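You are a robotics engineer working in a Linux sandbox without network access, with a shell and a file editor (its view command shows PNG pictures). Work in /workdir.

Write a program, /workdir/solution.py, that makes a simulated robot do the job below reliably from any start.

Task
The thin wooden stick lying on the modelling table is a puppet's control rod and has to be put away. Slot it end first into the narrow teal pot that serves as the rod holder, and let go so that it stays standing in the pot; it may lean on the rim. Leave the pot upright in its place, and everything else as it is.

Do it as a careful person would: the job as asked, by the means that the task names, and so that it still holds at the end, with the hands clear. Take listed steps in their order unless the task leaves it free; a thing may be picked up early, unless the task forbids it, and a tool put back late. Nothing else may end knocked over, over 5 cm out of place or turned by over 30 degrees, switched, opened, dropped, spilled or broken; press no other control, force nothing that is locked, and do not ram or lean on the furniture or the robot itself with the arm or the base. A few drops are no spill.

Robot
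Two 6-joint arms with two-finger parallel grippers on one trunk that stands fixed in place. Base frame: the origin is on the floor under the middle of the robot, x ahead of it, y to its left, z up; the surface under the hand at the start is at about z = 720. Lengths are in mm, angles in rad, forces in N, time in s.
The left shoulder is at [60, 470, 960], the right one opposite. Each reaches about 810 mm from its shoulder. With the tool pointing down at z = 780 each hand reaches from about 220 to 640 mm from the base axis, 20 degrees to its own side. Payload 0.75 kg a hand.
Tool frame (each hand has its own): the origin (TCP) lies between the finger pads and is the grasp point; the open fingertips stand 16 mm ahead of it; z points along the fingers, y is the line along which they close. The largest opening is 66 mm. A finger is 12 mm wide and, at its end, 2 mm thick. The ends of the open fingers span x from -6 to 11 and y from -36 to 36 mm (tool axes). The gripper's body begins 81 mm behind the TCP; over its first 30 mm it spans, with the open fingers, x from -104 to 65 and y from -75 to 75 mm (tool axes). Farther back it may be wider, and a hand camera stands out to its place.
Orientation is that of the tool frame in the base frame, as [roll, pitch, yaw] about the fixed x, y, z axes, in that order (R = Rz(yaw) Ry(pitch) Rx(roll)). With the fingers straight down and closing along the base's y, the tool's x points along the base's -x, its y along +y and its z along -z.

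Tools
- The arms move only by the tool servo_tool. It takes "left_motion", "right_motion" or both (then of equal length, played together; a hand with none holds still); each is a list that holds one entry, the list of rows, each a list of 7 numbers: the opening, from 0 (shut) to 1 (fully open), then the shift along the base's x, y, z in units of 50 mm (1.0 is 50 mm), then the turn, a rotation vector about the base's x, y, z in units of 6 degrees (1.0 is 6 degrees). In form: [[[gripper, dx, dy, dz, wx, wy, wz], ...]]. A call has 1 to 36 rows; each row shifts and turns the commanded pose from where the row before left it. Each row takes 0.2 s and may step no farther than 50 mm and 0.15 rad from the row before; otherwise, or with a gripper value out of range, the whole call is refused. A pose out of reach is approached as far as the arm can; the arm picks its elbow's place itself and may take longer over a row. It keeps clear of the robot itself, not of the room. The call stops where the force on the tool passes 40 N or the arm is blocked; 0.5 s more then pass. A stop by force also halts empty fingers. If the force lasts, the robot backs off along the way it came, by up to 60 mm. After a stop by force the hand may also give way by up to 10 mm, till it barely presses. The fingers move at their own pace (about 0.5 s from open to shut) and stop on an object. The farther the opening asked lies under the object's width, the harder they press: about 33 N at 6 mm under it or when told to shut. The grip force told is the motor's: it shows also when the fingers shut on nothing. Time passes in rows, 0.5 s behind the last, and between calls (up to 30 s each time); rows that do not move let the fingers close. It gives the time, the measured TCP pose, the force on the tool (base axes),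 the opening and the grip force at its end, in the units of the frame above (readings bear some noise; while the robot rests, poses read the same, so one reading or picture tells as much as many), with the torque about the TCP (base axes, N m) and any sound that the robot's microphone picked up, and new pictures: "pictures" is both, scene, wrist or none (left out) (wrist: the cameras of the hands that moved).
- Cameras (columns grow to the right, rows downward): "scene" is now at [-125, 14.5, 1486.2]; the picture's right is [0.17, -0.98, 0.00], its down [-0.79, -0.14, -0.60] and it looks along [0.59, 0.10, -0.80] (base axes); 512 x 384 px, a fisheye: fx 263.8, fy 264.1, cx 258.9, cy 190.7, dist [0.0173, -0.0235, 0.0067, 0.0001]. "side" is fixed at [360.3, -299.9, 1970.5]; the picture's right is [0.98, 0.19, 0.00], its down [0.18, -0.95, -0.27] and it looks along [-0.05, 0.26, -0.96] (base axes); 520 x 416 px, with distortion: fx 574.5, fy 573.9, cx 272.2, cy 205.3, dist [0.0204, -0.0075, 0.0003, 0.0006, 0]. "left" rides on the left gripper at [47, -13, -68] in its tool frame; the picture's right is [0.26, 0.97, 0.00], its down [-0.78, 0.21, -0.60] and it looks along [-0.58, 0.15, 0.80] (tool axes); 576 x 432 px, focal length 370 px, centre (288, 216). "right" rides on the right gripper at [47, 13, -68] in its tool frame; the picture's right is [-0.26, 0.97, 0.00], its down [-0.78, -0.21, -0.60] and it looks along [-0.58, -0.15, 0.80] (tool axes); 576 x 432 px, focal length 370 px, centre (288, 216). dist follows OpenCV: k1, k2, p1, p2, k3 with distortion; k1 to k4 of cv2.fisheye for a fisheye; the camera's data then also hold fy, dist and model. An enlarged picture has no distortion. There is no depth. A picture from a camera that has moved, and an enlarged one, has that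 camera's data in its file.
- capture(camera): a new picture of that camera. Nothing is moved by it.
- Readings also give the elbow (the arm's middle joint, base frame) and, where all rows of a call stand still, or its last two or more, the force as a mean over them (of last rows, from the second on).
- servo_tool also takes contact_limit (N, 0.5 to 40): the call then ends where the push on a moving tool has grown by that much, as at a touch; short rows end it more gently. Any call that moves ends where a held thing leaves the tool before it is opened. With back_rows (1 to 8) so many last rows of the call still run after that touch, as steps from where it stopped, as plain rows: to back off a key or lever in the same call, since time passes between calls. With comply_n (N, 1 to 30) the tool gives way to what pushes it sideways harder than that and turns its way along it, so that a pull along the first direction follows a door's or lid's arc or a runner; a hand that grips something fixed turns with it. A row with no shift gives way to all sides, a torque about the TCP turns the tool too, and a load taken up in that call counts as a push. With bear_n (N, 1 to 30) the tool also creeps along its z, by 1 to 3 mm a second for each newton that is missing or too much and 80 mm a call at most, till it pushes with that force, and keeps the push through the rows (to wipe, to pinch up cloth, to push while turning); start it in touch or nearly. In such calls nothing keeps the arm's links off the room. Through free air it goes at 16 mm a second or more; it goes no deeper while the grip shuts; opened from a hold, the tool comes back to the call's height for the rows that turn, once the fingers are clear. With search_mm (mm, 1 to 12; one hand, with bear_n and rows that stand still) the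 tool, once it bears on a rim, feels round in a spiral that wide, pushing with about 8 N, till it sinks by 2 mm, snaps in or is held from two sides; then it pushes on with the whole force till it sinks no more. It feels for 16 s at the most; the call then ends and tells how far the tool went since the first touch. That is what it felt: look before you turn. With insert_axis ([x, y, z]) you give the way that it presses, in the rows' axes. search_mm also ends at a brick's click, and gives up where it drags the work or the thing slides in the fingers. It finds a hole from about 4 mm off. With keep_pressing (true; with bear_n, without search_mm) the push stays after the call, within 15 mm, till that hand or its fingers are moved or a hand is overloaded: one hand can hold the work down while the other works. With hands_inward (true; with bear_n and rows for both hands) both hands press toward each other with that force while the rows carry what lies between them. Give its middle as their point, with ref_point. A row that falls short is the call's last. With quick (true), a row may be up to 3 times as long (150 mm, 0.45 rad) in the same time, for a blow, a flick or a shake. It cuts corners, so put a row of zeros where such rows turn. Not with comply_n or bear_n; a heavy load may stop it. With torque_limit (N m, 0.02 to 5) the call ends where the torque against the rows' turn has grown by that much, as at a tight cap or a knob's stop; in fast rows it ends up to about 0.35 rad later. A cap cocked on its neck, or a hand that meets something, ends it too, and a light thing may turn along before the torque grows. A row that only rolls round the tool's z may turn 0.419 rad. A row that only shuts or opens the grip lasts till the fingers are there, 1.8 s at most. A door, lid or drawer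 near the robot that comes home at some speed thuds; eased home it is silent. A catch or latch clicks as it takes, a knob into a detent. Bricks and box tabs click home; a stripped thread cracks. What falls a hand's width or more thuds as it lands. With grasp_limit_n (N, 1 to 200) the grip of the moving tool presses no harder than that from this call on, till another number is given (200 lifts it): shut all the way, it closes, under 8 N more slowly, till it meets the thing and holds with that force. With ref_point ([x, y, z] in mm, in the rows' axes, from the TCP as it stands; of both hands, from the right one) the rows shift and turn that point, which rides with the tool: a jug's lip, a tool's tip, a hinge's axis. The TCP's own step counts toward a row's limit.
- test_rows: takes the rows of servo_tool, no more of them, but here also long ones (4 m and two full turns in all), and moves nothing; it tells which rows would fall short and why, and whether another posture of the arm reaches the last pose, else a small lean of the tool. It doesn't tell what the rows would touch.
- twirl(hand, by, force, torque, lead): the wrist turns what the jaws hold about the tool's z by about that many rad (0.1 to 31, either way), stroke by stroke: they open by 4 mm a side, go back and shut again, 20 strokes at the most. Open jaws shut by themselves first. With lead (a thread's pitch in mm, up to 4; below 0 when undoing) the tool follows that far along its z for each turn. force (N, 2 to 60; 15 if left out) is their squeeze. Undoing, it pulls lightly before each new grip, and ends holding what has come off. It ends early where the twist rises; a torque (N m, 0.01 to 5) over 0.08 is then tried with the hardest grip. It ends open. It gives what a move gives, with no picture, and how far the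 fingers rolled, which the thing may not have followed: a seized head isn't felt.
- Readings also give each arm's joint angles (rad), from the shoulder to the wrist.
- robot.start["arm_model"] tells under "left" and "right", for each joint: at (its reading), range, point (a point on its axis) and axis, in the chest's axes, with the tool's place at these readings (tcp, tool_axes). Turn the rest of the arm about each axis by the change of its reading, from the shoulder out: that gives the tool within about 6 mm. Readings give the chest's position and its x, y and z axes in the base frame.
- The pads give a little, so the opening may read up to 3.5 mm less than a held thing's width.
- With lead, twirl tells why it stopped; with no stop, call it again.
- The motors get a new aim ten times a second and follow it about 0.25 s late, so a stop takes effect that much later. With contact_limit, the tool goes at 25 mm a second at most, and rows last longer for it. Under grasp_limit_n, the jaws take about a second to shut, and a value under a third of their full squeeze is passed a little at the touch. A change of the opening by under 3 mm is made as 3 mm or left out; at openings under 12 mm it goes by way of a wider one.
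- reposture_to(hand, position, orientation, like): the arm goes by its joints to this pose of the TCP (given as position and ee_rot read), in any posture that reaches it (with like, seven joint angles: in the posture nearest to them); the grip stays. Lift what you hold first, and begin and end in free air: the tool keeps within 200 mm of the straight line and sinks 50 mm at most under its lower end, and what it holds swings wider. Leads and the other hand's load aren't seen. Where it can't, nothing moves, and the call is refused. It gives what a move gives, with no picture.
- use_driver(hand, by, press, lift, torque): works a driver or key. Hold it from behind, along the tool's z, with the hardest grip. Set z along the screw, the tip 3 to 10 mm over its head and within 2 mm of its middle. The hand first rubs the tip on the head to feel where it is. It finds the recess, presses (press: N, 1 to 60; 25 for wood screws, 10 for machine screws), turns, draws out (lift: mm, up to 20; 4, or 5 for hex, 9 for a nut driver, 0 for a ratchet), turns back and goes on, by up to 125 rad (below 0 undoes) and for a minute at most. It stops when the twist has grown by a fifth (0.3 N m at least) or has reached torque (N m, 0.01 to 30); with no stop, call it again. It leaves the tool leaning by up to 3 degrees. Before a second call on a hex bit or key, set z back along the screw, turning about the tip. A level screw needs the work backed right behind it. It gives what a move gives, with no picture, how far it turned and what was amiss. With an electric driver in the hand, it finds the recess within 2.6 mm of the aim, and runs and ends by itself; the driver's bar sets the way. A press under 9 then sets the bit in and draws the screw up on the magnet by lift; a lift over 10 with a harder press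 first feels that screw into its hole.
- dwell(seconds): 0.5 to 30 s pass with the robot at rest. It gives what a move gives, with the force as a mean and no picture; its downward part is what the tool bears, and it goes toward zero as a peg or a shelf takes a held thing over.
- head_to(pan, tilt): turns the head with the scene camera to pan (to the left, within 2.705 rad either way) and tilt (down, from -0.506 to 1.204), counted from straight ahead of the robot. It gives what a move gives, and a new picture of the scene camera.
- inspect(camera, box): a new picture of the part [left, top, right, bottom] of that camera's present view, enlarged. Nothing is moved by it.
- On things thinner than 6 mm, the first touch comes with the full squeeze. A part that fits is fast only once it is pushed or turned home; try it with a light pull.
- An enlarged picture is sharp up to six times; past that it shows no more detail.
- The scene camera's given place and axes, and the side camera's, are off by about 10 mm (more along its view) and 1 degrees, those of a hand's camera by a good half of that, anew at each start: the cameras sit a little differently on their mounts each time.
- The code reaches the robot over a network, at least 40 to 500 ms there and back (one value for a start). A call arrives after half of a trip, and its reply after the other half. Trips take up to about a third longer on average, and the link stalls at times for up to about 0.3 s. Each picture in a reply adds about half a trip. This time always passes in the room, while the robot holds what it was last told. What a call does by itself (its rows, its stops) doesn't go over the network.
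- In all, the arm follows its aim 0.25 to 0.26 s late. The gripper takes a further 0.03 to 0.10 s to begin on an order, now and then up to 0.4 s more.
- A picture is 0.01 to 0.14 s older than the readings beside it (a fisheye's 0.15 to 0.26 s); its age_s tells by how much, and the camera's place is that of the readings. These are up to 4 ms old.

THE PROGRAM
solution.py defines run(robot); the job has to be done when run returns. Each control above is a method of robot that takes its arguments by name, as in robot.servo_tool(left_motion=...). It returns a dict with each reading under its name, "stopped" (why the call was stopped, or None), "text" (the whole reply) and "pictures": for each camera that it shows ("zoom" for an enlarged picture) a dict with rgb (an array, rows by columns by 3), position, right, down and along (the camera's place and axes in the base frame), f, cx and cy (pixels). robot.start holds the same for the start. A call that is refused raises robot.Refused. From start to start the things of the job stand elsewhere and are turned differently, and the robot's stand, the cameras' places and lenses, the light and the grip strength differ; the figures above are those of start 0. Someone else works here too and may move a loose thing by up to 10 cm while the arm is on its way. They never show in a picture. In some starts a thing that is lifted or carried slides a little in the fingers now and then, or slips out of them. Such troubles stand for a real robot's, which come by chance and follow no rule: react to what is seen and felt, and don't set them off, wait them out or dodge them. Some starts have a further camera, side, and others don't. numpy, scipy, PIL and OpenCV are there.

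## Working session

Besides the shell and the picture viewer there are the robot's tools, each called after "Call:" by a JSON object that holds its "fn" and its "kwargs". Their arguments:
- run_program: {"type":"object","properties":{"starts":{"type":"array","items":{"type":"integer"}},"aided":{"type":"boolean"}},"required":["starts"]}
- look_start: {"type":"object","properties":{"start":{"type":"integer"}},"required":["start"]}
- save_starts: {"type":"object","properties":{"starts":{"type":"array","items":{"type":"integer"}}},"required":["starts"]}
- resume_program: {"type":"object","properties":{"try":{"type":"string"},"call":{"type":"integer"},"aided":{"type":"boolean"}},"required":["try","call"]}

Start 0 reads:
time: 0.0
left_position: [268.9, 110.2, 1070.0]
left_ee_rot: [3.133, -0.005, 3.138]
left_ft_force: [0.5, 0.2, 0.1]
left_moment: [0.02, 0.0, 0.01]
left_grip_width: 65.9
left_grip_force: 0.1
left_joint angles: [1.044, 0.206, 0.0, 1.271, 0.002, 1.676, 1.04]
left_elbow: [120.1, 367.1, 1242.0]
right_position: [275.8, -90.2, 1065.1]
right_ee_rot: [-3.131, -0.003, 3.141]
right_ft_force: [0.1, 0.0, 0.2]
right_moment: [0.06, -0.04, -0.04]
right_grip_width: 65.9
right_grip_force: 0.1
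right_joint angles: [1.056, 0.283, 0.0, 1.176, -0.002, 1.695, 1.054]
right_elbow: [129.7, -346.9, 1230.8]
chest position: [-0.2, 0.1, 959.9]
chest axes: [[1.0, 0.0, 0.0], [0.0, 1.0, 0.0], [0.0, 0.0, 1.0]]
head pan, tilt: [0.175, 0.923]
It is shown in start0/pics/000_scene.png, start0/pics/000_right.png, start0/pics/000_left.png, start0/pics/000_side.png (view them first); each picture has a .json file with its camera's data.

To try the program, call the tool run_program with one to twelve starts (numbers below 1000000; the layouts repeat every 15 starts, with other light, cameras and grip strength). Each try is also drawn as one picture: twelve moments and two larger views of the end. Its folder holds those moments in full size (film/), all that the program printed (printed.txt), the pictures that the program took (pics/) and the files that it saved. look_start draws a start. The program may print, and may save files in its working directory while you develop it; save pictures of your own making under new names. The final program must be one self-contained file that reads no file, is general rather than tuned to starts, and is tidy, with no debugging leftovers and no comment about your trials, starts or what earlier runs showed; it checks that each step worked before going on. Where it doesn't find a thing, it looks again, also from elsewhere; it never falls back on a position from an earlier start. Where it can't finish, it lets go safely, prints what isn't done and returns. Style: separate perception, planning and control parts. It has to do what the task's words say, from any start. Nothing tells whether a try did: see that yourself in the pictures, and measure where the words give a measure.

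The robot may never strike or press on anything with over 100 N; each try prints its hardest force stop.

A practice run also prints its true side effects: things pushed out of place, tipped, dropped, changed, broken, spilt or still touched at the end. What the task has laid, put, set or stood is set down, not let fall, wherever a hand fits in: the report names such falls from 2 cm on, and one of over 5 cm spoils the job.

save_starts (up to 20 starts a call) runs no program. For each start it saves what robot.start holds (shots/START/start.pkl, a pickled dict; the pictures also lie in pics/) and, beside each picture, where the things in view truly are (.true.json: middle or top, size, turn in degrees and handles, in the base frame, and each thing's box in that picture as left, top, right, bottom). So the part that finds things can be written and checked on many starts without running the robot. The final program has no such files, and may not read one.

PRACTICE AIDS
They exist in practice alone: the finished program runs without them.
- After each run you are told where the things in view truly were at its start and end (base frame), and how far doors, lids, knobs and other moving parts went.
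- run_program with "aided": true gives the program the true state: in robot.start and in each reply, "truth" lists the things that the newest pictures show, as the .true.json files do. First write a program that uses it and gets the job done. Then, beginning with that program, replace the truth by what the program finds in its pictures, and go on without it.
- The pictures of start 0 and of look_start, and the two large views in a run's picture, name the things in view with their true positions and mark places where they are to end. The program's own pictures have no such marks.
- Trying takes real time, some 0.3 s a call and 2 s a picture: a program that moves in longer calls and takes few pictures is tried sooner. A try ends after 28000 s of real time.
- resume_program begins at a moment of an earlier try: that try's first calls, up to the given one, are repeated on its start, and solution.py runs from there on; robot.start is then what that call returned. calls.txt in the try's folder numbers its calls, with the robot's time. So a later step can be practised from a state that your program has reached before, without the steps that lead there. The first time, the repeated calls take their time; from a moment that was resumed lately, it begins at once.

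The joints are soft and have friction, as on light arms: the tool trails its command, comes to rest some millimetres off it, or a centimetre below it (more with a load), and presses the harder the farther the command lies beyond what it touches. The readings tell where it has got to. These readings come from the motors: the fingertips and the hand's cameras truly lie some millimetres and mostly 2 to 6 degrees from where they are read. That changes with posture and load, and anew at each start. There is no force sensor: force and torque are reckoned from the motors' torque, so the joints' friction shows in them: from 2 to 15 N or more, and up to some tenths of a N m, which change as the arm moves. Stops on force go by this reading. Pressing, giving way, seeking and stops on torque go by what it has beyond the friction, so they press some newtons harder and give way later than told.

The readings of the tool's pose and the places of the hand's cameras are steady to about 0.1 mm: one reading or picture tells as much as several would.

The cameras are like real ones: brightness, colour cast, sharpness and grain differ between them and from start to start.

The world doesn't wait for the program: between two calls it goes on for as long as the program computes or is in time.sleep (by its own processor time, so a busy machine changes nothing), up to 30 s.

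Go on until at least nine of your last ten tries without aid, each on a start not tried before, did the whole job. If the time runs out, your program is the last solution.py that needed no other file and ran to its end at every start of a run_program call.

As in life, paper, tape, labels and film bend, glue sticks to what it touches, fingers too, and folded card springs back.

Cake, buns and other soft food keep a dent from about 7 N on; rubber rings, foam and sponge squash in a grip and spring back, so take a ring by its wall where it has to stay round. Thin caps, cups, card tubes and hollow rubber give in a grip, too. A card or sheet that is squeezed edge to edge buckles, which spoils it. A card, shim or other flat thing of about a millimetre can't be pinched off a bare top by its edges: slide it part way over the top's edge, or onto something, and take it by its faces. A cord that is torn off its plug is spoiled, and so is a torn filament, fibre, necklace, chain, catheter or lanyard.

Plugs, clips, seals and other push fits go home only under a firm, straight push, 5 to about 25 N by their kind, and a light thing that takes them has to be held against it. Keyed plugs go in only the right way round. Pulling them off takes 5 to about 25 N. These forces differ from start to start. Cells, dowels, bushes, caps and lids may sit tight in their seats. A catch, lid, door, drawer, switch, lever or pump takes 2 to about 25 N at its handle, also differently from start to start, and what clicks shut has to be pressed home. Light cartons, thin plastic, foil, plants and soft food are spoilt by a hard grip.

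```bash
cd /workdir; ls -laR . | head -50; for f in start0/pics/*.json; do echo $f; cat $f; echo; done; nproc; free -g; python3 -c "import cv2, numpy, scipy; print(cv2.__version__, numpy.__version__, scipy.__version__)"
```

```text
.:
total 16
drwxr-xr-x  4 agent agent 4096 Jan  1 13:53 .
drwxr-xr-x 22 root  root  4096 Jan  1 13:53 ..
drwxr-xr-x  2 agent agent 4096 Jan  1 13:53 pics
drwxr-xr-x  3 agent agent 4096 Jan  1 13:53 start0

./pics:
total 8
drwxr-xr-x 2 agent agent 4096 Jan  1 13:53 .
drwxr-xr-x 4 agent agent 4096 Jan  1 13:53 ..

./start0:
total 12
drwxr-xr-x 3 agent agent 4096 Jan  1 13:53 .
drwxr-xr-x 4 agent agent 4096 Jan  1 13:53 ..
drwxr-xr-x 2 agent agent 4096 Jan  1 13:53 pics

./start0/pics:
total 1200
drwxr-xr-x 2 agent agent   4096 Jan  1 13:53 .
drwxr-xr-x 3 agent agent   4096 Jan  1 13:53 ..
-rw-r--r-- 1 agent agent    193 Jan  1  1970 000_left.json
-rw-r--r-- 1 agent agent 354699 Jan  1  1970 000_left.png
-rw-r--r-- 1 agent agent    197 Jan  1  1970 000_right.json
-rw-r--r-- 1 agent agent 321783 Jan  1  1970 000_right.png
-rw-r--r-- 1 agent agent    271 Jan  1  1970 000_scene.json
-rw-r--r-- 1 agent agent 279146 Jan  1  1970 000_scene.png
-rw-r--r-- 1 agent agent    274 Jan  1  1970 000_side.json
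-rw-r--r-- 1 agent agent 237738 Jan  1  1970 000_side.png
start0/pics/000_left.json
{"position": [221.3, 97.1, 1138.1], "right": [-0.2523, 0.9676, 0.0089], "down": [0.7805, 0.198, 0.593], "along": [0.5721, 0.1565, -0.8051], "f": 370.5, "cx": 288.0, "cy": 216.0, "age_s": 0.028}
start0/pics/000_right.json
{"position": [228.3, -76.2, 1133.3], "right": [0.2563, 0.9665, -0.0131], "down": [0.7782, -0.1983, 0.5959], "along": [0.5733, -0.1631, -0.803], "f": 370.5, "cx": 288.0, "cy": 216.0, "age_s": 0.044}
start0/pics/000_scene.json
{"position": [-125.0, 14.5, 1486.2], "right": [0.1739, -0.9848, 0.0], "down": [-0.7858, -0.1388, -0.6027], "along": [0.5936, 0.1048, -0.7979], "f": 263.8, "cx": 258.9, "cy": 190.7, "fy": 264.1, "dist": [0.0173, -0.0235, 0.0067, 0.0001], "model": "fisheye", "age_s": 0.19}
start0/pics/000_side.json
{"position": [360.3, -299.9, 1970.5], "right": [0.9822, 0.1881, 0.0], "down": [0.1812, -0.9464, -0.2675], "along": [-0.0503, 0.2627, -0.9636], "f": 574.5, "cx": 272.2, "cy": 205.3, "fy": 573.9, "dist": [0.0204, -0.0075, 0.0003, 0.0006, 0], "model": "radial", "age_s": 0.092}
2
               total        used        free      shared  buff/cache   available
Mem:               3           0           3           0           0           3
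Swap:              0           0           0
4.12.0 2.3.5 1.16.1
```

View /workdir/start0/pics/000_scene.png

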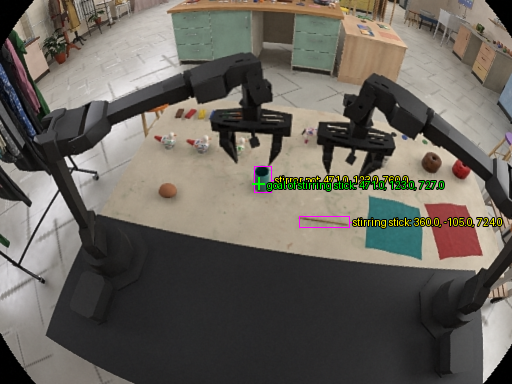

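View /workdir/start0/pics/000_right.png

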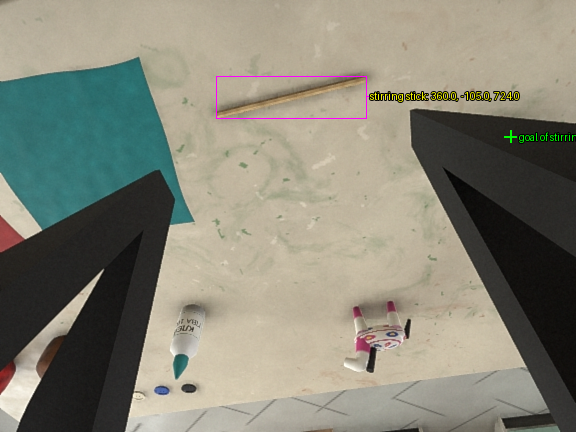

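View /workdir/start0/pics/000_left.png

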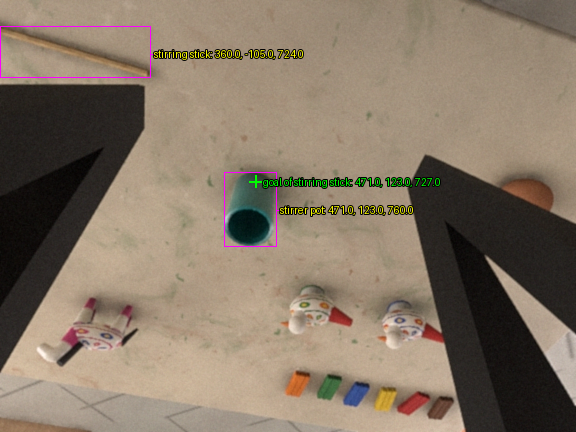

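View /workdir/start0/pics/000_side.png

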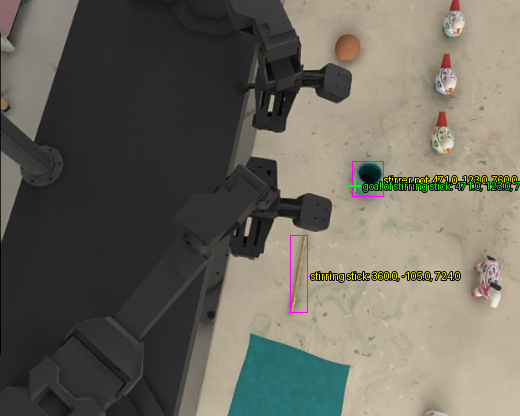

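Call:
{"fn": "save_starts", "kwargs": {"starts": [0,1,2,3,4,5,6,7,8,9,10,11,12,13,14,15,16,17,18,19]}}

```text
shots/0: start.pkl, pics/000_scene.true.json, pics/000_right.true.json, pics/000_left.true.json, pics/000_side.true.json
shots/1: start.pkl, pics/000_scene.true.json, pics/000_right.true.json, pics/000_left.true.json, pics/000_side.true.json
shots/2: start.pkl, pics/000_scene.true.json, pics/000_right.true.json, pics/000_left.true.json, pics/000_side.true.json
shots/3: start.pkl, pics/000_scene.true.json, pics/000_right.true.json, pics/000_left.true.json, pics/000_side.true.json
shots/4: start.pkl, pics/000_scene.true.json, pics/000_right.true.json, pics/000_left.true.json, pics/000_side.true.json
shots/5: start.pkl, pics/000_scene.true.json, pics/000_right.true.json, pics/000_left.true.json, pics/000_side.true.json
shots/6: start.pkl, pics/000_scene.true.json, pics/000_right.true.json, pics/000_left.true.json, pics/000_side.true.json
shots/7: start.pkl, pics/000_scene.true.json, pics/000_right.true.json, pics/000_left.true.json, pics/000_side.true.json
shots/8: start.pkl, pics/000_scene.true.json, pics/000_right.true.json, pics/000_left.true.json, pics/000_side.true.json
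shots/9: start.pkl, pics/000_scene.true.json, pics/000_right.true.json, pics/000_left.true.json, pics/000_side.true.json
shots/10: start.pkl, pics/000_scene.true.json, pics/000_right.true.json, pics/000_left.true.json, pics/000_side.true.json
shots/11: start.pkl, pics/000_scene.true.json, pics/000_right.true.json, pics/000_left.true.json, pics/000_side.true.json
shots/12: start.pkl, pics/000_scene.true.json, pics/000_right.true.json, pics/000_left.true.json, pics/000_side.true.json
shots/13: start.pkl, pics/000_scene.true.json, pics/000_right.true.json, pics/000_left.true.json, pics/000_side.true.json
shots/14: start.pkl, pics/000_scene.true.json, pics/000_right.true.json, pics/000_left.true.json, pics/000_side.true.json
shots/15: start.pkl, pics/000_scene.true.json, pics/000_right.true.json, pics/000_left.true.json, pics/000_side.true.json
shots/16: start.pkl, pics/000_scene.true.json, pics/000_right.true.json, pics/000_left.true.json, pics/000_side.true.json
shots/17: start.pkl, pics/000_scene.true.json, pics/000_right.true.json, pics/000_left.true.json, pics/000_side.true.json
shots/18: start.pkl, pics/000_scene.true.json, pics/000_right.true.json, pics/000_left.true.json, pics/000_side.true.json
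shots/19: start.pkl, pics/000_scene.true.json, pics/000_right.true.json, pics/000_left.true.json, pics/000_side.true.json
```

```bash
cd /workdir; ls shots/0 shots/0/pics; cat shots/0/pics/000_scene.true.json; echo; python3 -c "
import pickle
d=pickle.load(open('shots/0/start.pkl','rb'))
for k,v in d.items():
    if k=='pictures':
        for c,p in v.items(): print(c,{a:(b if a!='rgb' else b.shape) for a,b in p.items()})
    else: print(k,':',v)
"
```

```text
shots/0:
pics
start.pkl

shots/0/pics:
000_left.json
000_left.png
000_left.true.json
000_right.json
000_right.png
000_right.true.json
000_scene.json
000_scene.png
000_scene.true.json
000_side.json
000_side.png
000_side.true.json
{"time_s": 0.0, "things": [{"name": "stirring stick", "centre": [360.0, -105.0, 724.0], "size": [8.0, 8.0, 170.0], "yaw": 0.0, "tilt": 90, "foot_top_z": [720.0, 728.0], "box": [299, 216, 349, 227]}, {"name": "stirrer pot", "centre": [471.0, 123.0, 760.0], "size": [56.0, 56.0, 80.0], "yaw": 99.0, "tilt": 0, "foot_top_z": [720.0, 800.0], "box": [254, 166, 271, 192]}]}
stopped : None
text : time: 0.0
left_position: [268.9, 110.2, 1070.0]
left_ee_rot: [3.133, -0.005, 3.138]
left_ft_force: [0.5, 0.2, 0.1]
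left_moment: [0.02, 0.0, 0.01]
left_grip_width: 65.9
left_grip_force: 0.1
left_joint angles: [1.044, 0.206, 0.0, 1.271, 0.002, 1.676, 1.04]
left_elbow: [120.1, 367.1, 1242.0]
right_position: [275.8, -90.2, 1065.1]
right_ee_rot: [-3.131, -0.003, 3.141]
right_ft_force: [0.1, 0.0, 0.2]
right_moment: [0.06, -0.04, -0.04]
right_grip_width: 65.9
right_grip_force: 0.1
right_joint angles: [1.056, 0.283, 0.0, 1.176, -0.002, 1.695, 1.054]
right_elbow: [129.7, -346.9, 1230.8]
chest position: [-0.2, 0.1, 959.9]
chest axes: [[1.0, 0.0, 0.0], [0.0, 1.0, 0.0], [0.0, 0.0, 1.0]]
head pan, tilt: [0.175, 0.923]
time : 0.0
left_position : [268.9, 110.2, 1070.0]
left_ee_rot : [3.133, -0.005, 3.138]
left_ft_force : [0.5, 0.2, 0.1]
left_moment : [0.02, 0.0, 0.01]
left_grip_width : 65.9
left_grip_force : 0.1
left_joint angles : [1.044, 0.206, 0.0, 1.271, 0.002, 1.676, 1.04]
left_elbow : [120.1, 367.1, 1242.0]
right_position : [275.8, -90.2, 1065.1]
right_ee_rot : [-3.131, -0.003, 3.141]
right_ft_force : [0.1, 0.0, 0.2]
right_moment : [0.06, -0.04, -0.04]
right_grip_width : 65.9
right_grip_force : 0.1
right_joint angles : [1.056, 0.283, 0.0, 1.176, -0.002, 1.695, 1.054]
right_elbow : [129.7, -346.9, 1230.8]
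chest position : [-0.2, 0.1, 959.9]
chest axes : [[1.0, 0.0, 0.0], [0.0, 1.0, 0.0], [0.0, 0.0, 1.0]]
head pan, tilt : [0.175, 0.923]
scene {'position': array([-125. ,   14.5, 1486.2]), 'right': array([ 0.1739, -0.9848,  0.    ]), 'down': array([-0.7858, -0.1388, -0.6027]), 'along': array([ 0.5936,  0.1048, -0.7979]), 'f': 263.8, 'cx': 258.9, 'cy': 190.7, 'fy': 264.1, 'dist': array([ 0.0173, -0.0235,  0.0067,  0.0001]), 'model': 'fisheye', 'age_s': 0.19, 'rgb': (384, 512, 3)}
right {'position': array([ 228.3,  -76.2, 1133.3]), 'right': array([ 0.2563,  0.9665, -0.0131]), 'down': array([ 0.7782, -0.1983,  0.5959]), 'along': array([ 0.5733, -0.1631, -0.803 ]), 'f': 370.5, 'cx': 288.0, 'cy': 216.0, 'age_s': 0.044, 'rgb': (432, 576, 3)}
left {'position': array([ 221.3,   97.1, 1138.1]), 'right': array([-0.2523,  0.9676,  0.0089]), 'down': array([0.7805, 0.198 , 0.593 ]), 'along': array([ 0.5721,  0.1565, -0.8051]), 'f': 370.5, 'cx': 288.0, 'cy': 216.0, 'age_s': 0.028, 'rgb': (432, 576, 3)}
side {'position': array([ 360.3, -299.9, 1970.5]), 'right': array([0.9822, 0.1881, 0.    ]), 'down': array([ 0.1812, -0.9464, -0.2675]), 'along': array([-0.0503,  0.2627, -0.9636]), 'f': 574.5, 'cx': 272.2, 'cy': 205.3, 'fy': 573.9, 'dist': array([ 0.0204, -0.0075,  0.0003,  0.0006,  0.    ]), 'model': 'radial', 'age_s': 0.092, 'rgb': (416, 520, 3)}
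arm_model : {'left': {'at': [1.04406, 0.20543, 0.0, 1.27112, 0.00157, 1.67621, 1.03987], 'range': [[-3.05433, 3.05433], [-1.81514, 1.22173], [0.0, 0.0], [0.03491, 3.10669], [-3.05433, 3.05433], [-1.8326, 2.19911], [-3.05433, 3.05433]], 'point': [[60.0, 470.0, -48.0], [60.0, 470.0, 0.0], [60.0, 470.0, 0.0], [120.1, 366.7, 281.6], [220.2, 194.6, 300.4], [270.2, 108.5, 309.8], [269.5, 109.5, 205.1]], 'axis': [[0.0, 0.0, -1.0], [0.8644, 0.5027, 0.0], [0.0, 0.0, 0.0], [0.8644, 0.5027, 0.0], [-0.5005, 0.8606, -0.0942], [0.8645, 0.5026, -0.0016], [0.0069, -0.0087, 0.9999]], 'slides': [False, False, False, False, False, False, False], 'tcp': [268.9, 110.3, 110.1], 'tool_axes': [[-1.0, 0.0035, 0.0061], [0.0035, 1.0, 0.0087], [-0.0061, 0.0087, -0.9999]]}, 'right': {'at': [1.0554, 0.28344, 0.0, 1.176, -0.00192, 1.69402, 1.05453], 'range': [[-3.05433, 3.05433], [-1.81514, 1.22173], [0.0, 0.0], [0.03491, 3.10669], [-3.05433, 3.05433], [-1.8326, 2.19911], [-3.05433, 3.05433]], 'point': [[60.0, -470.0, -48.1], [60.0, -470.0, 0.0], [60.0, -470.0, 0.0], [129.5, -347.2, 271.4], [227.5, -174.3, 293.6], [276.5, -87.8, 304.7], [276.1, -89.0, 200.0]], 'axis': [[0.0, 0.0, 1.0], [-0.8701, 0.4929, 0.0], [0.0, 0.0, 0.0], [-0.8701, 0.4929, 0.0], [0.4899, 0.8647, 0.1111], [-0.87, 0.4931, -0.0018], [-0.0043, -0.0112, -0.9999]], 'slides': [False, False, False, False, False, False, False], 'tcp': [275.7, -90.1, 105.0], 'tool_axes': [[-1.0, 0.0002, 0.0035], [0.0002, 0.9999, -0.0112], [-0.0035, -0.0112, -0.9999]]}}
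```

```bash
cd /workdir; python3 -c "
import pickle,json,glob
for s in range(20):
    d=pickle.load(open(f'shots/{s}/start.pkl','rb'))
    print(s,list(d['pictures']),d['left_position'],d['right_position'],d.get('head pan, tilt'))
    t=json.load(open(f'shots/{s}/pics/000_scene.true.json'))
    print('   ',json.dumps(t))
"
```

```text
0 ['scene', 'right', 'left', 'side'] [268.9, 110.2, 1070.0] [275.8, -90.2, 1065.1] [0.175, 0.923]
    {"time_s": 0.0, "things": [{"name": "stirring stick", "centre": [360.0, -105.0, 724.0], "size": [8.0, 8.0, 170.0], "yaw": 0.0, "tilt": 90, "foot_top_z": [720.0, 728.0], "box": [299, 216, 349, 227]}, {"name": "stirrer pot", "centre": [471.0, 123.0, 760.0], "size": [56.0, 56.0, 80.0], "yaw": 99.0, "tilt": 0, "foot_top_z": [720.0, 800.0], "box": [254, 166, 271, 192]}]}
1 ['scene', 'right', 'left', 'side'] [278.9, 80.0, 1070.9] [328.6, -130.3, 1007.5] [-0.318, 0.723]
    {"time_s": 0.0, "things": [{"name": "stirring stick", "centre": [360.0, -105.0, 724.0], "size": [8.0, 8.0, 170.0], "yaw": 0.0, "tilt": 90, "foot_top_z": [720.0, 728.0], "box": [211, 261, 260, 277]}, {"name": "stirrer pot", "centre": [642.0, 66.0, 760.0], "size": [56.0, 56.0, 80.0], "yaw": 7.0, "tilt": 0, "foot_top_z": [720.0, 800.0], "box": [169, 203, 185, 227]}, {"name": "chintz square", "centre": [382.0, -372.0, 721.0], "corners": [[500.0, -274.0, 721.0], [282.0, -249.0, 721.0], [257.0, -465.0, 721.0], [476.0, -491.0, 722.0]], "top_z": 722.0, "own_corners": [[282.0, -249.0, 721.0], [257.0, -465.0, 721.0], [476.0, -491.0, 722.0], [500.0, -274.0, 721.0]], "lies_open": 1.0, "box": [270, 218, 345, 277]}]}
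2 ['scene', 'right', 'left', 'side'] [287.7, 36.6, 1038.6] [354.4, -272.9, 1046.2] [-0.682, 1.201]
    {"time_s": 0.0, "things": [{"name": "stirring stick", "centre": [360.0, -105.0, 724.0], "size": [8.0, 8.0, 170.0], "yaw": 0.0, "tilt": 90, "foot_top_z": [720.0, 728.0], "box": [158, 129, 200, 160]}, {"name": "stirrer pot", "centre": [547.0, -102.0, 760.0], "size": [56.0, 56.0, 80.0], "yaw": 100.0, "tilt": 0, "foot_top_z": [720.0, 800.0], "box": [138, 93, 162, 121]}, {"name": "chintz square", "centre": [382.0, -372.0, 721.0], "corners": [[500.0, -274.0, 721.0], [282.0, -249.0, 721.0], [257.0, -465.0, 721.0], [476.0, -491.0, 722.0]], "top_z": 722.0, "own_corners": [[282.0, -249.0, 721.0], [257.0, -465.0, 721.0], [476.0, -491.0, 722.0], [500.0, -274.0, 721.0]], "lies_open": 1.0, "box": [197, 72, 282, 137]}, {"name": "glue bottle", "centre": [680.0, -350.0, 780.0], "size": [42.0, 40.0, 120.0], "yaw": -90.0, "tilt": 0, "foot_top_z": [720.0, 840.0], "box": [181, 43, 197, 67]}]}
3 ['scene', 'right', 'left', 'side'] [352.6, 21.9, 982.7] [400.1, -304.1, 1075.0] [-0.6, 0.682]
    {"time_s": 0.0, "things": [{"name": "stirring stick", "centre": [360.0, -155.0, 724.0], "size": [8.0, 8.0, 170.0], "yaw": 0.0, "tilt": 90, "foot_top_z": [720.0, 728.0], "box": [183, 269, 229, 296]}, {"name": "stirrer pot", "centre": [552.0, -101.0, 760.0], "size": [56.0, 56.0, 80.0], "yaw": 96.0, "tilt": 0, "foot_top_z": [720.0, 800.0], "box": [160, 234, 180, 260]}, {"name": "chintz square", "centre": [382.0, -422.0, 721.0], "corners": [[500.0, -324.0, 721.0], [282.0, -299.0, 721.0], [257.0, -515.0, 721.0], [476.0, -541.0, 722.0]], "top_z": 722.0, "own_corners": [[282.0, -299.0, 721.0], [257.0, -515.0, 721.0], [476.0, -541.0, 722.0], [500.0, -324.0, 721.0]], "lies_open": 1.0, "box": [229, 219, 306, 280]},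 {"name": "clay bird whistle", "centre": [623.0, 208.0, 757.0], "size": [102.0, 40.0, 75.0], "yaw": -76.0, "tilt": 0, "foot_top_z": [720.0, 795.0], "box": [80, 254, 105, 275]}, {"name": "glue bottle", "centre": [680.0, -400.0, 780.0], "size": [42.0, 40.0, 120.0], "yaw": -90.0, "tilt": 0, "foot_top_z": [720.0, 840.0], "box": [218, 183, 228, 207]}]}
4 ['scene', 'right', 'left', 'side'] [331.8, 122.6, 985.9] [310.2, -171.6, 1073.0] [-0.607, 1.087]
    {"time_s": 0.0, "things": [{"name": "stirring stick", "centre": [360.0, -105.0, 724.0], "size": [8.0, 8.0, 170.0], "yaw": 0.0, "tilt": 90, "foot_top_z": [720.0, 728.0], "box": [170, 165, 214, 191]}, {"name": "stirrer pot", "centre": [548.0, 99.0, 760.0], "size": [56.0, 56.0, 80.0], "yaw": -152.0, "tilt": 0, "foot_top_z": [720.0, 800.0], "box": [109, 151, 132, 177]}, {"name": "clay bird whistle", "centre": [623.0, 258.0, 757.0], "size": [102.0, 40.0, 75.0], "yaw": -76.0, "tilt": 0, "foot_top_z": [720.0, 795.0], "box": [77, 165, 92, 181]}, {"name": "chintz square", "centre": [382.0, -372.0, 721.0], "corners": [[500.0, -274.0, 721.0], [282.0, -249.0, 721.0], [257.0, -465.0, 721.0], [476.0, -491.0, 722.0]], "top_z": 722.0, "own_corners": [[282.0, -249.0, 721.0], [257.0, -465.0, 721.0], [476.0, -491.0, 722.0], [500.0, -274.0, 721.0]], "lies_open": 1.0, "box": [215, 110, 295, 174]}, {"name": "soft clay lump", "centre": [378.0, 452.0, 737.0], "corners": [[403.0, 475.0, 735.0], [361.0, 480.0, 735.0], [363.0, 420.0, 736.0], [400.0, 427.0, 734.0]], "top_z": 757.0, "box": [51, 243, 69, 264]}]}
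5 ['scene', 'right', 'left', 'side'] [336.8, 110.3, 985.3] [357.5, -284.6, 1031.8] [0.209, 1.047]
    {"time_s": 0.0, "things": [{"name": "stirring stick", "centre": [360.0, -105.0, 724.0], "size": [8.0, 8.0, 170.0], "yaw": 0.0, "tilt": 90, "foot_top_z": [720.0, 728.0], "box": [303, 183, 351, 195]}, {"name": "stirrer pot", "centre": [557.0, -66.0, 760.0], "size": [56.0, 56.0, 80.0], "yaw": 26.0, "tilt": 0, "foot_top_z": [720.0, 800.0], "box": [314, 124, 333, 150]}, {"name": "chintz square", "centre": [382.0, -372.0, 721.0], "corners": [[500.0, -274.0, 721.0], [282.0, -249.0, 721.0], [257.0, -465.0, 721.0], [476.0, -491.0, 722.0]], "top_z": 722.0, "own_corners": [[282.0, -249.0, 721.0], [257.0, -465.0, 721.0], [476.0, -491.0, 722.0], [500.0, -274.0, 721.0]], "lies_open": 1.0, "box": [365, 167, 423, 238]}, {"name": "clay bird whistle", "centre": [623.0, 258.0, 757.0], "size": [102.0, 40.0, 75.0], "yaw": -76.0, "tilt": 0, "foot_top_z": [720.0, 795.0], "box": [231, 106, 256, 119]}, {"name": "soft clay lump", "centre": [378.0, 452.0, 737.0], "corners": [[403.0, 475.0, 735.0], [361.0, 480.0, 735.0], [363.0, 420.0, 736.0], [400.0, 428.0, 734.0]], "top_z": 757.0, "box": [168, 146, 186, 161]}, {"name": "glue bottle", "centre": [680.0, -350.0, 780.0], "size": [42.0, 40.0, 120.0], "yaw": -90.0, "tilt": 0, "foot_top_z": [720.0, 840.0], "box": [383, 115, 401, 142]}]}
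6 ['scene', 'right', 'left', 'side'] [335.5, 113.7, 1046.8] [367.2, -201.0, 1047.5] [-0.052, 0.752]
    {"time_s": 0.0, "things": [{"name": "stirring stick", "centre": [360.0, -55.0, 724.0], "size": [8.0, 8.0, 170.0], "yaw": 0.0, "tilt": 90, "foot_top_z": [720.0, 728.0], "box": [237, 264, 289, 269]}, {"name": "stirrer pot", "centre": [457.0, -35.0, 760.0], "size": [56.0, 56.0, 80.0], "yaw": 10.0, "tilt": 0, "foot_top_z": [720.0, 800.0], "box": [247, 223, 264, 250]}, {"name": "chintz square", "centre": [382.0, -322.0, 721.0], "corners": [[500.0, -224.0, 721.0], [282.0, -199.0, 721.0], [257.0, -415.0, 721.0], [476.0, -441.0, 722.0]], "top_z": 722.0, "own_corners": [[282.0, -199.0, 721.0], [257.0, -415.0, 721.0], [476.0, -441.0, 722.0], [500.0, -224.0, 721.0]], "lies_open": 1.0, "box": [304, 228, 376, 288]}, {"name": "glue bottle", "centre": [680.0, -300.0, 780.0], "size": [42.0, 40.0, 120.0], "yaw": -90.0, "tilt": 0, "foot_top_z": [720.0, 840.0], "box": [311, 174, 324, 200]}]}
7 ['scene', 'right', 'left', 'side'] [352.7, 28.0, 1004.0] [443.6, -395.0, 1012.1] [-0.175, 1.058]
    {"time_s": 0.0, "things": [{"name": "stirring stick", "centre": [360.0, -155.0, 724.0], "size": [8.0, 8.0, 170.0], "yaw": 0.0, "tilt": 90, "foot_top_z": [720.0, 728.0], "box": [249, 165, 296, 175]}, {"name": "stirrer pot", "centre": [571.0, -136.0, 760.0], "size": [56.0, 56.0, 80.0], "yaw": -158.0, "tilt": 0, "foot_top_z": [720.0, 800.0], "box": [249, 109, 264, 133]}, {"name": "chintz square", "centre": [382.0, -422.0, 721.0], "corners": [[500.0, -324.0, 721.0], [282.0, -299.0, 721.0], [257.0, -515.0, 721.0], [476.0, -541.0, 722.0]], "top_z": 722.0, "own_corners": [[282.0, -299.0, 721.0], [257.0, -515.0, 721.0], [476.0, -541.0, 722.0], [500.0, -324.0, 721.0]], "lies_open": 1.0, "box": [307, 133, 373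, 183]}, {"name": "glue bottle", "centre": [680.0, -400.0, 780.0], "size": [42.0, 40.0, 120.0], "yaw": -90.0, "tilt": 0, "foot_top_z": [720.0, 840.0], "box": [306, 81, 319, 107]}, {"name": "clay bird whistle", "centre": [623.0, 208.0, 757.0], "size": [102.0, 40.0, 75.0], "yaw": -76.0, "tilt": 0, "foot_top_z": [720.0, 795.0], "box": [156, 116, 180, 137]}, {"name": "felt square", "centre": [402.0, -702.0, 720.0], "corners": [[532.0, -805.0, 721.0], [503.0, -568.0, 721.0], [263.0, -595.0, 721.0], [292.0, -832.0, 721.0]], "top_z": 723.0, "own_corners": [[263.0, -595.0, 721.0], [292.0, -832.0, 721.0], [532.0, -805.0, 721.0], [503.0, -568.0, 721.0]], "lies_open": 1.0, "box": [361, 117, 430, 176]}]}
8 ['scene', 'right', 'left', 'side'] [321.9, 148.7, 1020.4] [308.2, -175.1, 1095.4] [0.154, 0.902]
    {"time_s": 0.0, "things": [{"name": "stirring stick", "centre": [360.0, -105.0, 724.0], "size": [8.0, 8.0, 170.0], "yaw": 0.0, "tilt": 90, "foot_top_z": [720.0, 728.0], "box": [286, 217, 334, 225]}, {"name": "stirrer pot", "centre": [499.0, 68.0, 760.0], "size": [56.0, 56.0, 80.0], "yaw": 11.0, "tilt": 0, "foot_top_z": [720.0, 800.0], "box": [258, 165, 274, 191]}, {"name": "clay bird whistle", "centre": [623.0, 258.0, 757.0], "size": [102.0, 40.0, 75.0], "yaw": -76.0, "tilt": 0, "foot_top_z": [720.0, 795.0], "box": [214, 142, 236, 161]}, {"name": "soft clay lump", "centre": [378.0, 452.0, 737.0], "corners": [[403.0, 475.0, 735.0], [361.0, 480.0, 735.0], [363.0, 420.0, 736.0], [400.0, 427.0, 734.0]], "top_z": 757.0, "box": [151, 189, 168, 203]}, {"name": "chintz square", "centre": [382.0, -372.0, 721.0], "corners": [[500.0, -274.0, 721.0], [282.0, -249.0, 721.0], [257.0, -465.0, 721.0], [476.0, -491.0, 722.0]], "top_z": 722.0, "own_corners": [[282.0, -249.0, 721.0], [257.0, -465.0,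 721.0], [476.0, -491.0, 722.0], [500.0, -274.0, 721.0]], "lies_open": 1.0, "box": [350, 194, 411, 260]}]}
9 ['scene', 'right', 'left', 'side'] [269.2, 110.1, 1071.2] [321.3, -150.0, 1067.6] [-0.592, 1.014]
    {"time_s": 0.0, "things": [{"name": "stirring stick", "centre": [410.0, -155.0, 724.0], "size": [8.0, 8.0, 170.0], "yaw": 0.0, "tilt": 90, "foot_top_z": [720.0, 728.0], "box": [182, 162, 224, 187]}, {"name": "stirrer pot", "centre": [612.0, 52.0, 760.0], "size": [56.0, 56.0, 80.0], "yaw": -140.0, "tilt": 0, "foot_top_z": [720.0, 800.0], "box": [120, 147, 142, 173]}]}
10 ['scene', 'right', 'left', 'side'] [349.7, 52.9, 985.0] [331.6, -255.5, 1095.8] [-0.661, 1.143]
    {"time_s": 0.0, "things": [{"name": "stirring stick", "centre": [360.0, -105.0, 724.0], "size": [8.0, 8.0, 170.0], "yaw": 0.0, "tilt": 90, "foot_top_z": [720.0, 728.0], "box": [159, 141, 202, 171]}, {"name": "stirrer pot", "centre": [508.0, -44.0, 760.0], "size": [56.0, 56.0, 80.0], "yaw": 50.0, "tilt": 0, "foot_top_z": [720.0, 800.0], "box": [131, 119, 156, 147]}, {"name": "chintz square", "centre": [382.0, -372.0, 721.0], "corners": [[500.0, -274.0, 721.0], [282.0, -249.0, 721.0], [257.0, -465.0, 721.0], [476.0, -491.0, 722.0]], "top_z": 722.0, "own_corners": [[282.0, -249.0, 721.0], [257.0, -465.0, 721.0], [476.0, -491.0, 722.0], [500.0, -274.0, 721.0]], "lies_open": 1.0, "box": [199, 83, 283, 149]}, {"name": "clay bird whistle", "centre": [623.0, 258.0, 757.0], "size": [102.0, 40.0, 75.0], "yaw": -76.0, "tilt": 0, "foot_top_z": [720.0, 795.0], "box": [58, 148, 81, 171]}]}
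11 ['scene', 'right', 'left', 'side'] [286.5, 42.5, 1043.1] [431.9, -293.7, 1011.9] [0.063, 0.567]
    {"time_s": 0.0, "things": [{"name": "stirring stick", "centre": [360.0, -155.0, 724.0], "size": [8.0, 8.0, 170.0], "yaw": 0.0, "tilt": 90, "foot_top_z": [720.0, 728.0], "box": [295, 313, 345, 320]}, {"name": "stirrer pot", "centre": [596.0, -59.0, 760.0], "size": [56.0, 56.0, 80.0], "yaw": -125.0, "tilt": 0, "foot_top_z": [720.0, 800.0], "box": [283, 247, 300, 271]}, {"name": "chintz square", "centre": [382.0, -422.0, 721.0], "corners": [[500.0, -324.0, 721.0], [282.0, -299.0, 721.0], [257.0, -515.0, 721.0], [476.0, -541.0, 722.0]], "top_z": 722.0, "own_corners": [[282.0, -299.0, 721.0], [257.0, -515.0, 721.0], [476.0, -541.0, 722.0], [500.0, -324.0, 721.0]], "lies_open": 1.0, "box": [352, 275, 431, 347]}, {"name": "glue bottle", "centre": [680.0, -400.0, 780.0], "size": [42.0, 40.0, 120.0], "yaw": -90.0, "tilt": 0, "foot_top_z": [720.0, 840.0], "box": [363, 229, 377, 254]}, {"name": "puppet pony", "centre": [750.0, -113.0, 775.0], "size": [98.0, 38.0, 110.0], "yaw": -90.0, "tilt": 0, "foot_top_z": [720.0, 830.0], "box": [286, 219, 315, 242]}]}
12 ['scene', 'right', 'left', 'side'] [337.1, 109.3, 1029.7] [333.3, -119.5, 985.8] [0.0, 1.201]
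    {"time_s": 0.0, "things": [{"name": "stirring stick", "centre": [410.0, -105.0, 724.0], "size": [8.0, 8.0, 170.0], "yaw": 0.0, "tilt": 90, "foot_top_z": [720.0, 728.0], "box": [260, 117, 309, 120]}, {"name": "stirrer pot", "centre": [490.0, 90.0, 760.0], "size": [56.0, 56.0, 80.0], "yaw": 23.0, "tilt": 0, "foot_top_z": [720.0, 800.0], "box": [219, 82, 238, 108]}, {"name": "chintz square", "centre": [432.0, -372.0, 721.0], "corners": [[550.0, -274.0, 721.0], [332.0, -249.0, 721.0], [307.0, -465.0, 721.0], [526.0, -491.0, 722.0]], "top_z": 722.0, "own_corners": [[332.0, -249.0, 721.0], [307.0, -465.0, 721.0], [526.0, -491.0, 722.0], [550.0, -274.0, 721.0]], "lies_open": 1.0, "box": [327, 91, 387, 147]}]}
13 ['scene', 'right', 'left', 'side'] [276.1, 89.0, 1066.8] [324.7, -140.9, 1011.0] [0.07, 0.49]
    {"time_s": 0.0, "things": [{"name": "stirring stick", "centre": [410.0, -155.0, 724.0], "size": [8.0, 8.0, 170.0], "yaw": 0.0, "tilt": 90, "foot_top_z": [720.0, 728.0], "box": [288, 321, 337, 329]}, {"name": "stirrer pot", "centre": [571.0, 71.0, 760.0], "size": [56.0, 56.0, 80.0], "yaw": 24.0, "tilt": 0, "foot_top_z": [720.0, 800.0], "box": [244, 274, 259, 296]}, {"name": "chintz square", "centre": [432.0, -422.0, 721.0], "corners": [[550.0, -324.0, 721.0], [332.0, -299.0, 721.0], [307.0, -515.0, 721.0], [526.0, -541.0, 722.0]], "top_z": 722.0, "own_corners": [[332.0, -299.0, 721.0], [307.0, -515.0, 721.0], [526.0, -541.0, 722.0], [550.0, -324.0, 721.0]], "lies_open": 1.0, "box": [345, 285, 424, 355]}]}
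14 ['scene', 'right', 'left', 'side'] [362.8, 208.6, 1009.3] [279.0, -80.1, 1069.0] [0.188, 1.114]
    {"time_s": 0.0, "things": [{"name": "stirring stick", "centre": [360.0, -55.0, 724.0], "size": [8.0, 8.0, 170.0], "yaw": 0.0, "tilt": 90, "foot_top_z": [720.0, 728.0], "box": [278, 156, 327, 168]}, {"name": "stirrer pot", "centre": [554.0, 175.0, 760.0], "size": [56.0, 56.0, 80.0], "yaw": 94.0, "tilt": 0, "foot_top_z": [720.0, 800.0], "box": [240, 90, 256, 115]}, {"name": "clay bird whistle", "centre": [623.0, 308.0, 757.0], "size": [102.0, 40.0, 75.0], "yaw": -76.0, "tilt": 0, "foot_top_z": [720.0, 795.0], "box": [207, 79, 231, 97]}, {"name": "soft clay lump", "centre": [378.0, 502.0, 737.0], "corners": [[403.0, 525.0, 735.0], [361.0, 530.0, 735.0], [363.0, 470.0, 736.0], [400.0, 478.0, 734.0]], "top_z": 757.0, "box": [144, 123, 162, 139]}, {"name": "clay bird whistle", "centre": [615.0, 454.0, 757.0], "size": [102.0, 40.0, 75.0], "yaw": -79.0, "tilt": 0, "foot_top_z": [720.0, 795.0], "box": [172, 77, 197, 96]}, {"name": "chintz square", "centre": [382.0, -322.0, 721.0], "corners": [[500.0, -224.0, 721.0], [282.0, -199.0, 721.0], [257.0, -415.0, 721.0], [476.0, -441.0, 722.0]], "top_z": 722.0, "own_corners": [[282.0, -199.0, 721.0], [257.0, -415.0, 721.0], [476.0, -441.0, 722.0], [500.0, -224.0, 721.0]], "lies_open": 1.0, "box": [342, 140, 404, 210]}]}
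15 ['scene', 'right', 'left', 'side'] [325.5, 139.9, 1012.0] [272.9, -98.6, 1063.4] [-0.138, 0.812]
    {"time_s": 0.0, "things": [{"name": "stirring stick", "centre": [360.0, -105.0, 724.0], "size": [8.0, 8.0, 170.0], "yaw": 0.0, "tilt": 90, "foot_top_z": [720.0, 728.0], "box": [241, 237, 290, 246]}, {"name": "stirrer pot", "centre": [471.0, 123.0, 760.0], "size": [56.0, 56.0, 80.0], "yaw": 99.0, "tilt": 0, "foot_top_z": [720.0, 800.0], "box": [187, 203, 207, 229]}, {"name": "clay bird whistle", "centre": [623.0, 258.0, 757.0], "size": [102.0, 40.0, 75.0], "yaw": -76.0, "tilt": 0, "foot_top_z": [720.0, 795.0], "box": [154, 182, 177, 200]}, {"name": "soft clay lump", "centre": [378.0, 452.0, 737.0], "corners": [[403.0, 475.0, 735.0], [361.0, 480.0, 735.0], [363.0, 420.0, 736.0], [400.0, 427.0, 734.0]], "top_z": 757.0, "box": [104, 241, 122, 258]}]}
16 ['scene', 'right', 'left', 'side'] [337.6, 107.6, 1042.4] [304.7, -180.3, 1100.8] [0.192, 0.876]
    {"time_s": 0.0, "things": [{"name": "stirring stick", "centre": [360.0, -105.0, 724.0], "size": [8.0, 8.0, 170.0], "yaw": 0.0, "tilt": 90, "foot_top_z": [720.0, 728.0], "box": [295, 224, 343, 234]}, {"name": "stirrer pot", "centre": [642.0, 66.0, 760.0], "size": [56.0, 56.0, 80.0], "yaw": 7.0, "tilt": 0, "foot_top_z": [720.0, 800.0], "box": [274, 148, 289, 171]}, {"name": "clay bird whistle", "centre": [623.0, 258.0, 757.0], "size": [102.0, 40.0, 75.0], "yaw": -76.0, "tilt": 0, "foot_top_z": [720.0, 795.0], "box": [222, 149, 247, 168]}, {"name": "chintz square", "centre": [382.0, -372.0, 721.0], "corners": [[500.0, -274.0, 721.0], [282.0, -249.0, 721.0], [257.0, -465.0, 721.0], [476.0, -491.0, 722.0]], "top_z": 722.0, "own_corners": [[282.0, -249.0, 721.0], [257.0, -465.0, 721.0], [476.0, -491.0, 722.0], [500.0, -274.0, 721.0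]], "lies_open": 1.0, "box": [356, 204, 418, 272]}]}
17 ['scene', 'right', 'left', 'side'] [287.1, 43.0, 1055.3] [457.5, -353.5, 1008.0] [-0.033, 0.843]
    {"time_s": 0.0, "things": [{"name": "stirring stick", "centre": [360.0, -105.0, 724.0], "size": [8.0, 8.0, 170.0], "yaw": 0.0, "tilt": 90, "foot_top_z": [720.0, 728.0], "box": [261, 233, 310, 237]}, {"name": "stirrer pot", "centre": [547.0, -102.0, 760.0], "size": [56.0, 56.0, 80.0], "yaw": 100.0, "tilt": 0, "foot_top_z": [720.0, 800.0], "box": [274, 175, 290, 200]}, {"name": "chintz square", "centre": [382.0, -372.0, 721.0], "corners": [[500.0, -274.0, 721.0], [282.0, -249.0, 721.0], [257.0, -465.0, 721.0], [476.0, -491.0, 722.0]], "top_z": 722.0, "own_corners": [[282.0, -249.0, 721.0], [257.0, -465.0, 721.0], [476.0, -491.0, 722.0], [500.0, -274.0, 721.0]], "lies_open": 1.0, "box": [325, 201, 390, 258]}, {"name": "glue bottle", "centre": [680.0, -350.0, 780.0], "size": [42.0, 40.0, 120.0], "yaw": -90.0, "tilt": 0, "foot_top_z": [720.0, 840.0], "box": [329, 148, 343, 173]}, {"name": "felt square", "centre": [402.0, -652.0, 720.0], "corners": [[532.0, -755.0, 721.0], [503.0, -518.0, 721.0], [263.0, -545.0, 721.0], [292.0, -782.0, 721.0]], "top_z": 723.0, "own_corners": [[263.0, -545.0, 721.0], [292.0, -782.0, 721.0], [532.0, -755.0, 721.0], [503.0, -518.0, 721.0]], "lies_open": 1.0, "box": [380, 193, 451, 252]}, {"name": "yarn cake", "centre": [721.0, -600.0, 750.0], "size": [90.0, 90.0, 60.0], "yaw": -103.0, "tilt": 0, "foot_top_z": [720.0, 780.0], "box": [374, 150, 395, 169]}]}
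18 ['scene', 'right', 'left', 'side'] [346.6, 70.6, 984.1] [331.3, -256.2, 1064.0] [-0.302, 1.201]
    {"time_s": 0.0, "things": [{"name": "stirring stick", "centre": [360.0, -155.0, 724.0], "size": [8.0, 8.0, 170.0], "yaw": 0.0, "tilt": 90, "foot_top_z": [720.0, 728.0], "box": [227, 119, 277, 133]}, {"name": "stirrer pot", "centre": [552.0, -101.0, 760.0], "size": [56.0, 56.0, 80.0], "yaw": 96.0, "tilt": 0, "foot_top_z": [720.0, 800.0], "box": [212, 70, 231, 97]}, {"name": "clay bird whistle", "centre": [623.0, 208.0, 757.0], "size": [102.0, 40.0, 75.0], "yaw": -76.0, "tilt": 0, "foot_top_z": [720.0, 795.0], "box": [125, 83, 150, 107]}, {"name": "chintz square", "centre": [382.0, -422.0, 721.0], "corners": [[500.0, -324.0, 721.0], [282.0, -299.0, 721.0], [257.0, -515.0, 721.0], [476.0, -541.0, 722.0]], "top_z": 722.0, "own_corners": [[282.0, -299.0, 721.0], [257.0, -515.0, 721.0], [476.0, -541.0, 722.0], [500.0, -324.0, 721.0]], "lies_open": 1.0, "box": [284, 79, 359, 136]}, {"name": "soft clay lump", "centre": [378.0, 402.0, 737.0], "corners": [[403.0, 425.0, 735.0], [361.0, 430.0, 735.0], [363.0, 370.0, 736.0], [400.0, 377.0, 734.0]], "top_z": 757.0, "box": [89, 160, 106, 176]}, {"name": "clay bird whistle", "centre": [615.0, 354.0, 757.0], "size": [102.0, 40.0, 75.0], "yaw": -79.0, "tilt": 0, "foot_top_z": [720.0, 795.0], "box": [93, 98, 118, 121]}]}
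19 ['scene', 'right', 'left', 'side'] [383.4, 166.1, 985.8] [402.1, -187.1, 985.5] [-0.01, 0.89]
    {"time_s": 0.0, "things": [{"name": "stirring stick", "centre": [360.0, -105.0, 724.0], "size": [8.0, 8.0, 170.0], "yaw": 0.0, "tilt": 90, "foot_top_z": [720.0, 728.0], "box": [268, 223, 317, 226]}, {"name": "stirrer pot", "centre": [548.0, 99.0, 760.0], "size": [56.0, 56.0, 80.0], "yaw": -152.0, "tilt": 0, "foot_top_z": [720.0, 800.0], "box": [227, 164, 243, 188]}, {"name": "chintz square", "centre": [382.0, -372.0, 721.0], "corners": [[500.0, -274.0, 721.0], [282.0, -249.0, 721.0], [257.0, -465.0, 721.0], [476.0, -491.0, 722.0]], "top_z": 722.0, "own_corners": [[282.0, -249.0, 721.0], [257.0, -465.0, 721.0], [476.0, -491.0, 722.0], [500.0, -274.0, 721.0]], "lies_open": 1.0, "box": [332, 192, 396, 250]}, {"name": "clay bird whistle", "centre": [623.0, 258.0, 757.0], "size": [102.0, 40.0, 75.0], "yaw": -76.0, "tilt": 0, "foot_top_z": [720.0, 795.0], "box": [188, 154, 208, 173]}, {"name": "soft clay lump", "centre": [378.0, 452.0, 737.0], "corners": [[403.0, 475.0, 735.0], [361.0, 480.0, 735.0], [363.0, 420.0, 736.0], [400.0, 428.0, 734.0]], "top_z": 757.0, "box": [130, 209, 147, 224]}, {"name": "glue bottle", "centre": [680.0, -350.0, 780.0], "size": [42.0, 40.0, 120.0], "yaw": -90.0, "tilt": 0, "foot_top_z": [720.0, 840.0]}, {"name": "clay bird whistle", "centre": [615.0, 404.0, 757.0], "size": [102.0, 40.0, 75.0], "yaw": -79.0, "tilt": 0, "foot_top_z": [720.0, 795.0], "box": [150, 157, 174, 175]}, {"name": "puppet pony", "centre": [750.0, -63.0, 775.0], "size": [98.0, 38.0, 110.0], "yaw": -90.0, "tilt": 0, "foot_top_z": [720.0, 830.0], "box": [260, 127, 288, 151]}]}
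```

```bash
cd /workdir; mkdir -p viz; cat > mont.py <<'E'
import sys,pickle,numpy as np,cv2
def mont(ims,cols,path,labels=None):
    h=max(i.shape[0] for i in ims); w=max(i.shape[1] for i in ims)
    rows=(len(ims)+cols-1)//cols
    M=np.zeros((rows*h,cols*w,3),np.uint8)
    for k,i in enumerate(ims):
        r,c=divmod(k,cols); M[r*h:r*h+i.shape[0],c*w:c*w+i.shape[1]]=i
        if labels: cv2.putText(M,str(labels[k]),(c*w+5,r*h+20),0,0.7,(255,255,0),2)
    cv2.imwrite(path,M[...,::-1])
if __name__=='__main__':
    for cam in ['scene','left','right','side']:
        ims=[pickle.load(open(f'shots/{s}/start.pkl','rb'))['pictures'][cam]['rgb'] for s in range(12)]
        mont(ims,4,f'viz/{cam}.png',range(12))
E
python3 mont.py
```

```text
(no output)
```

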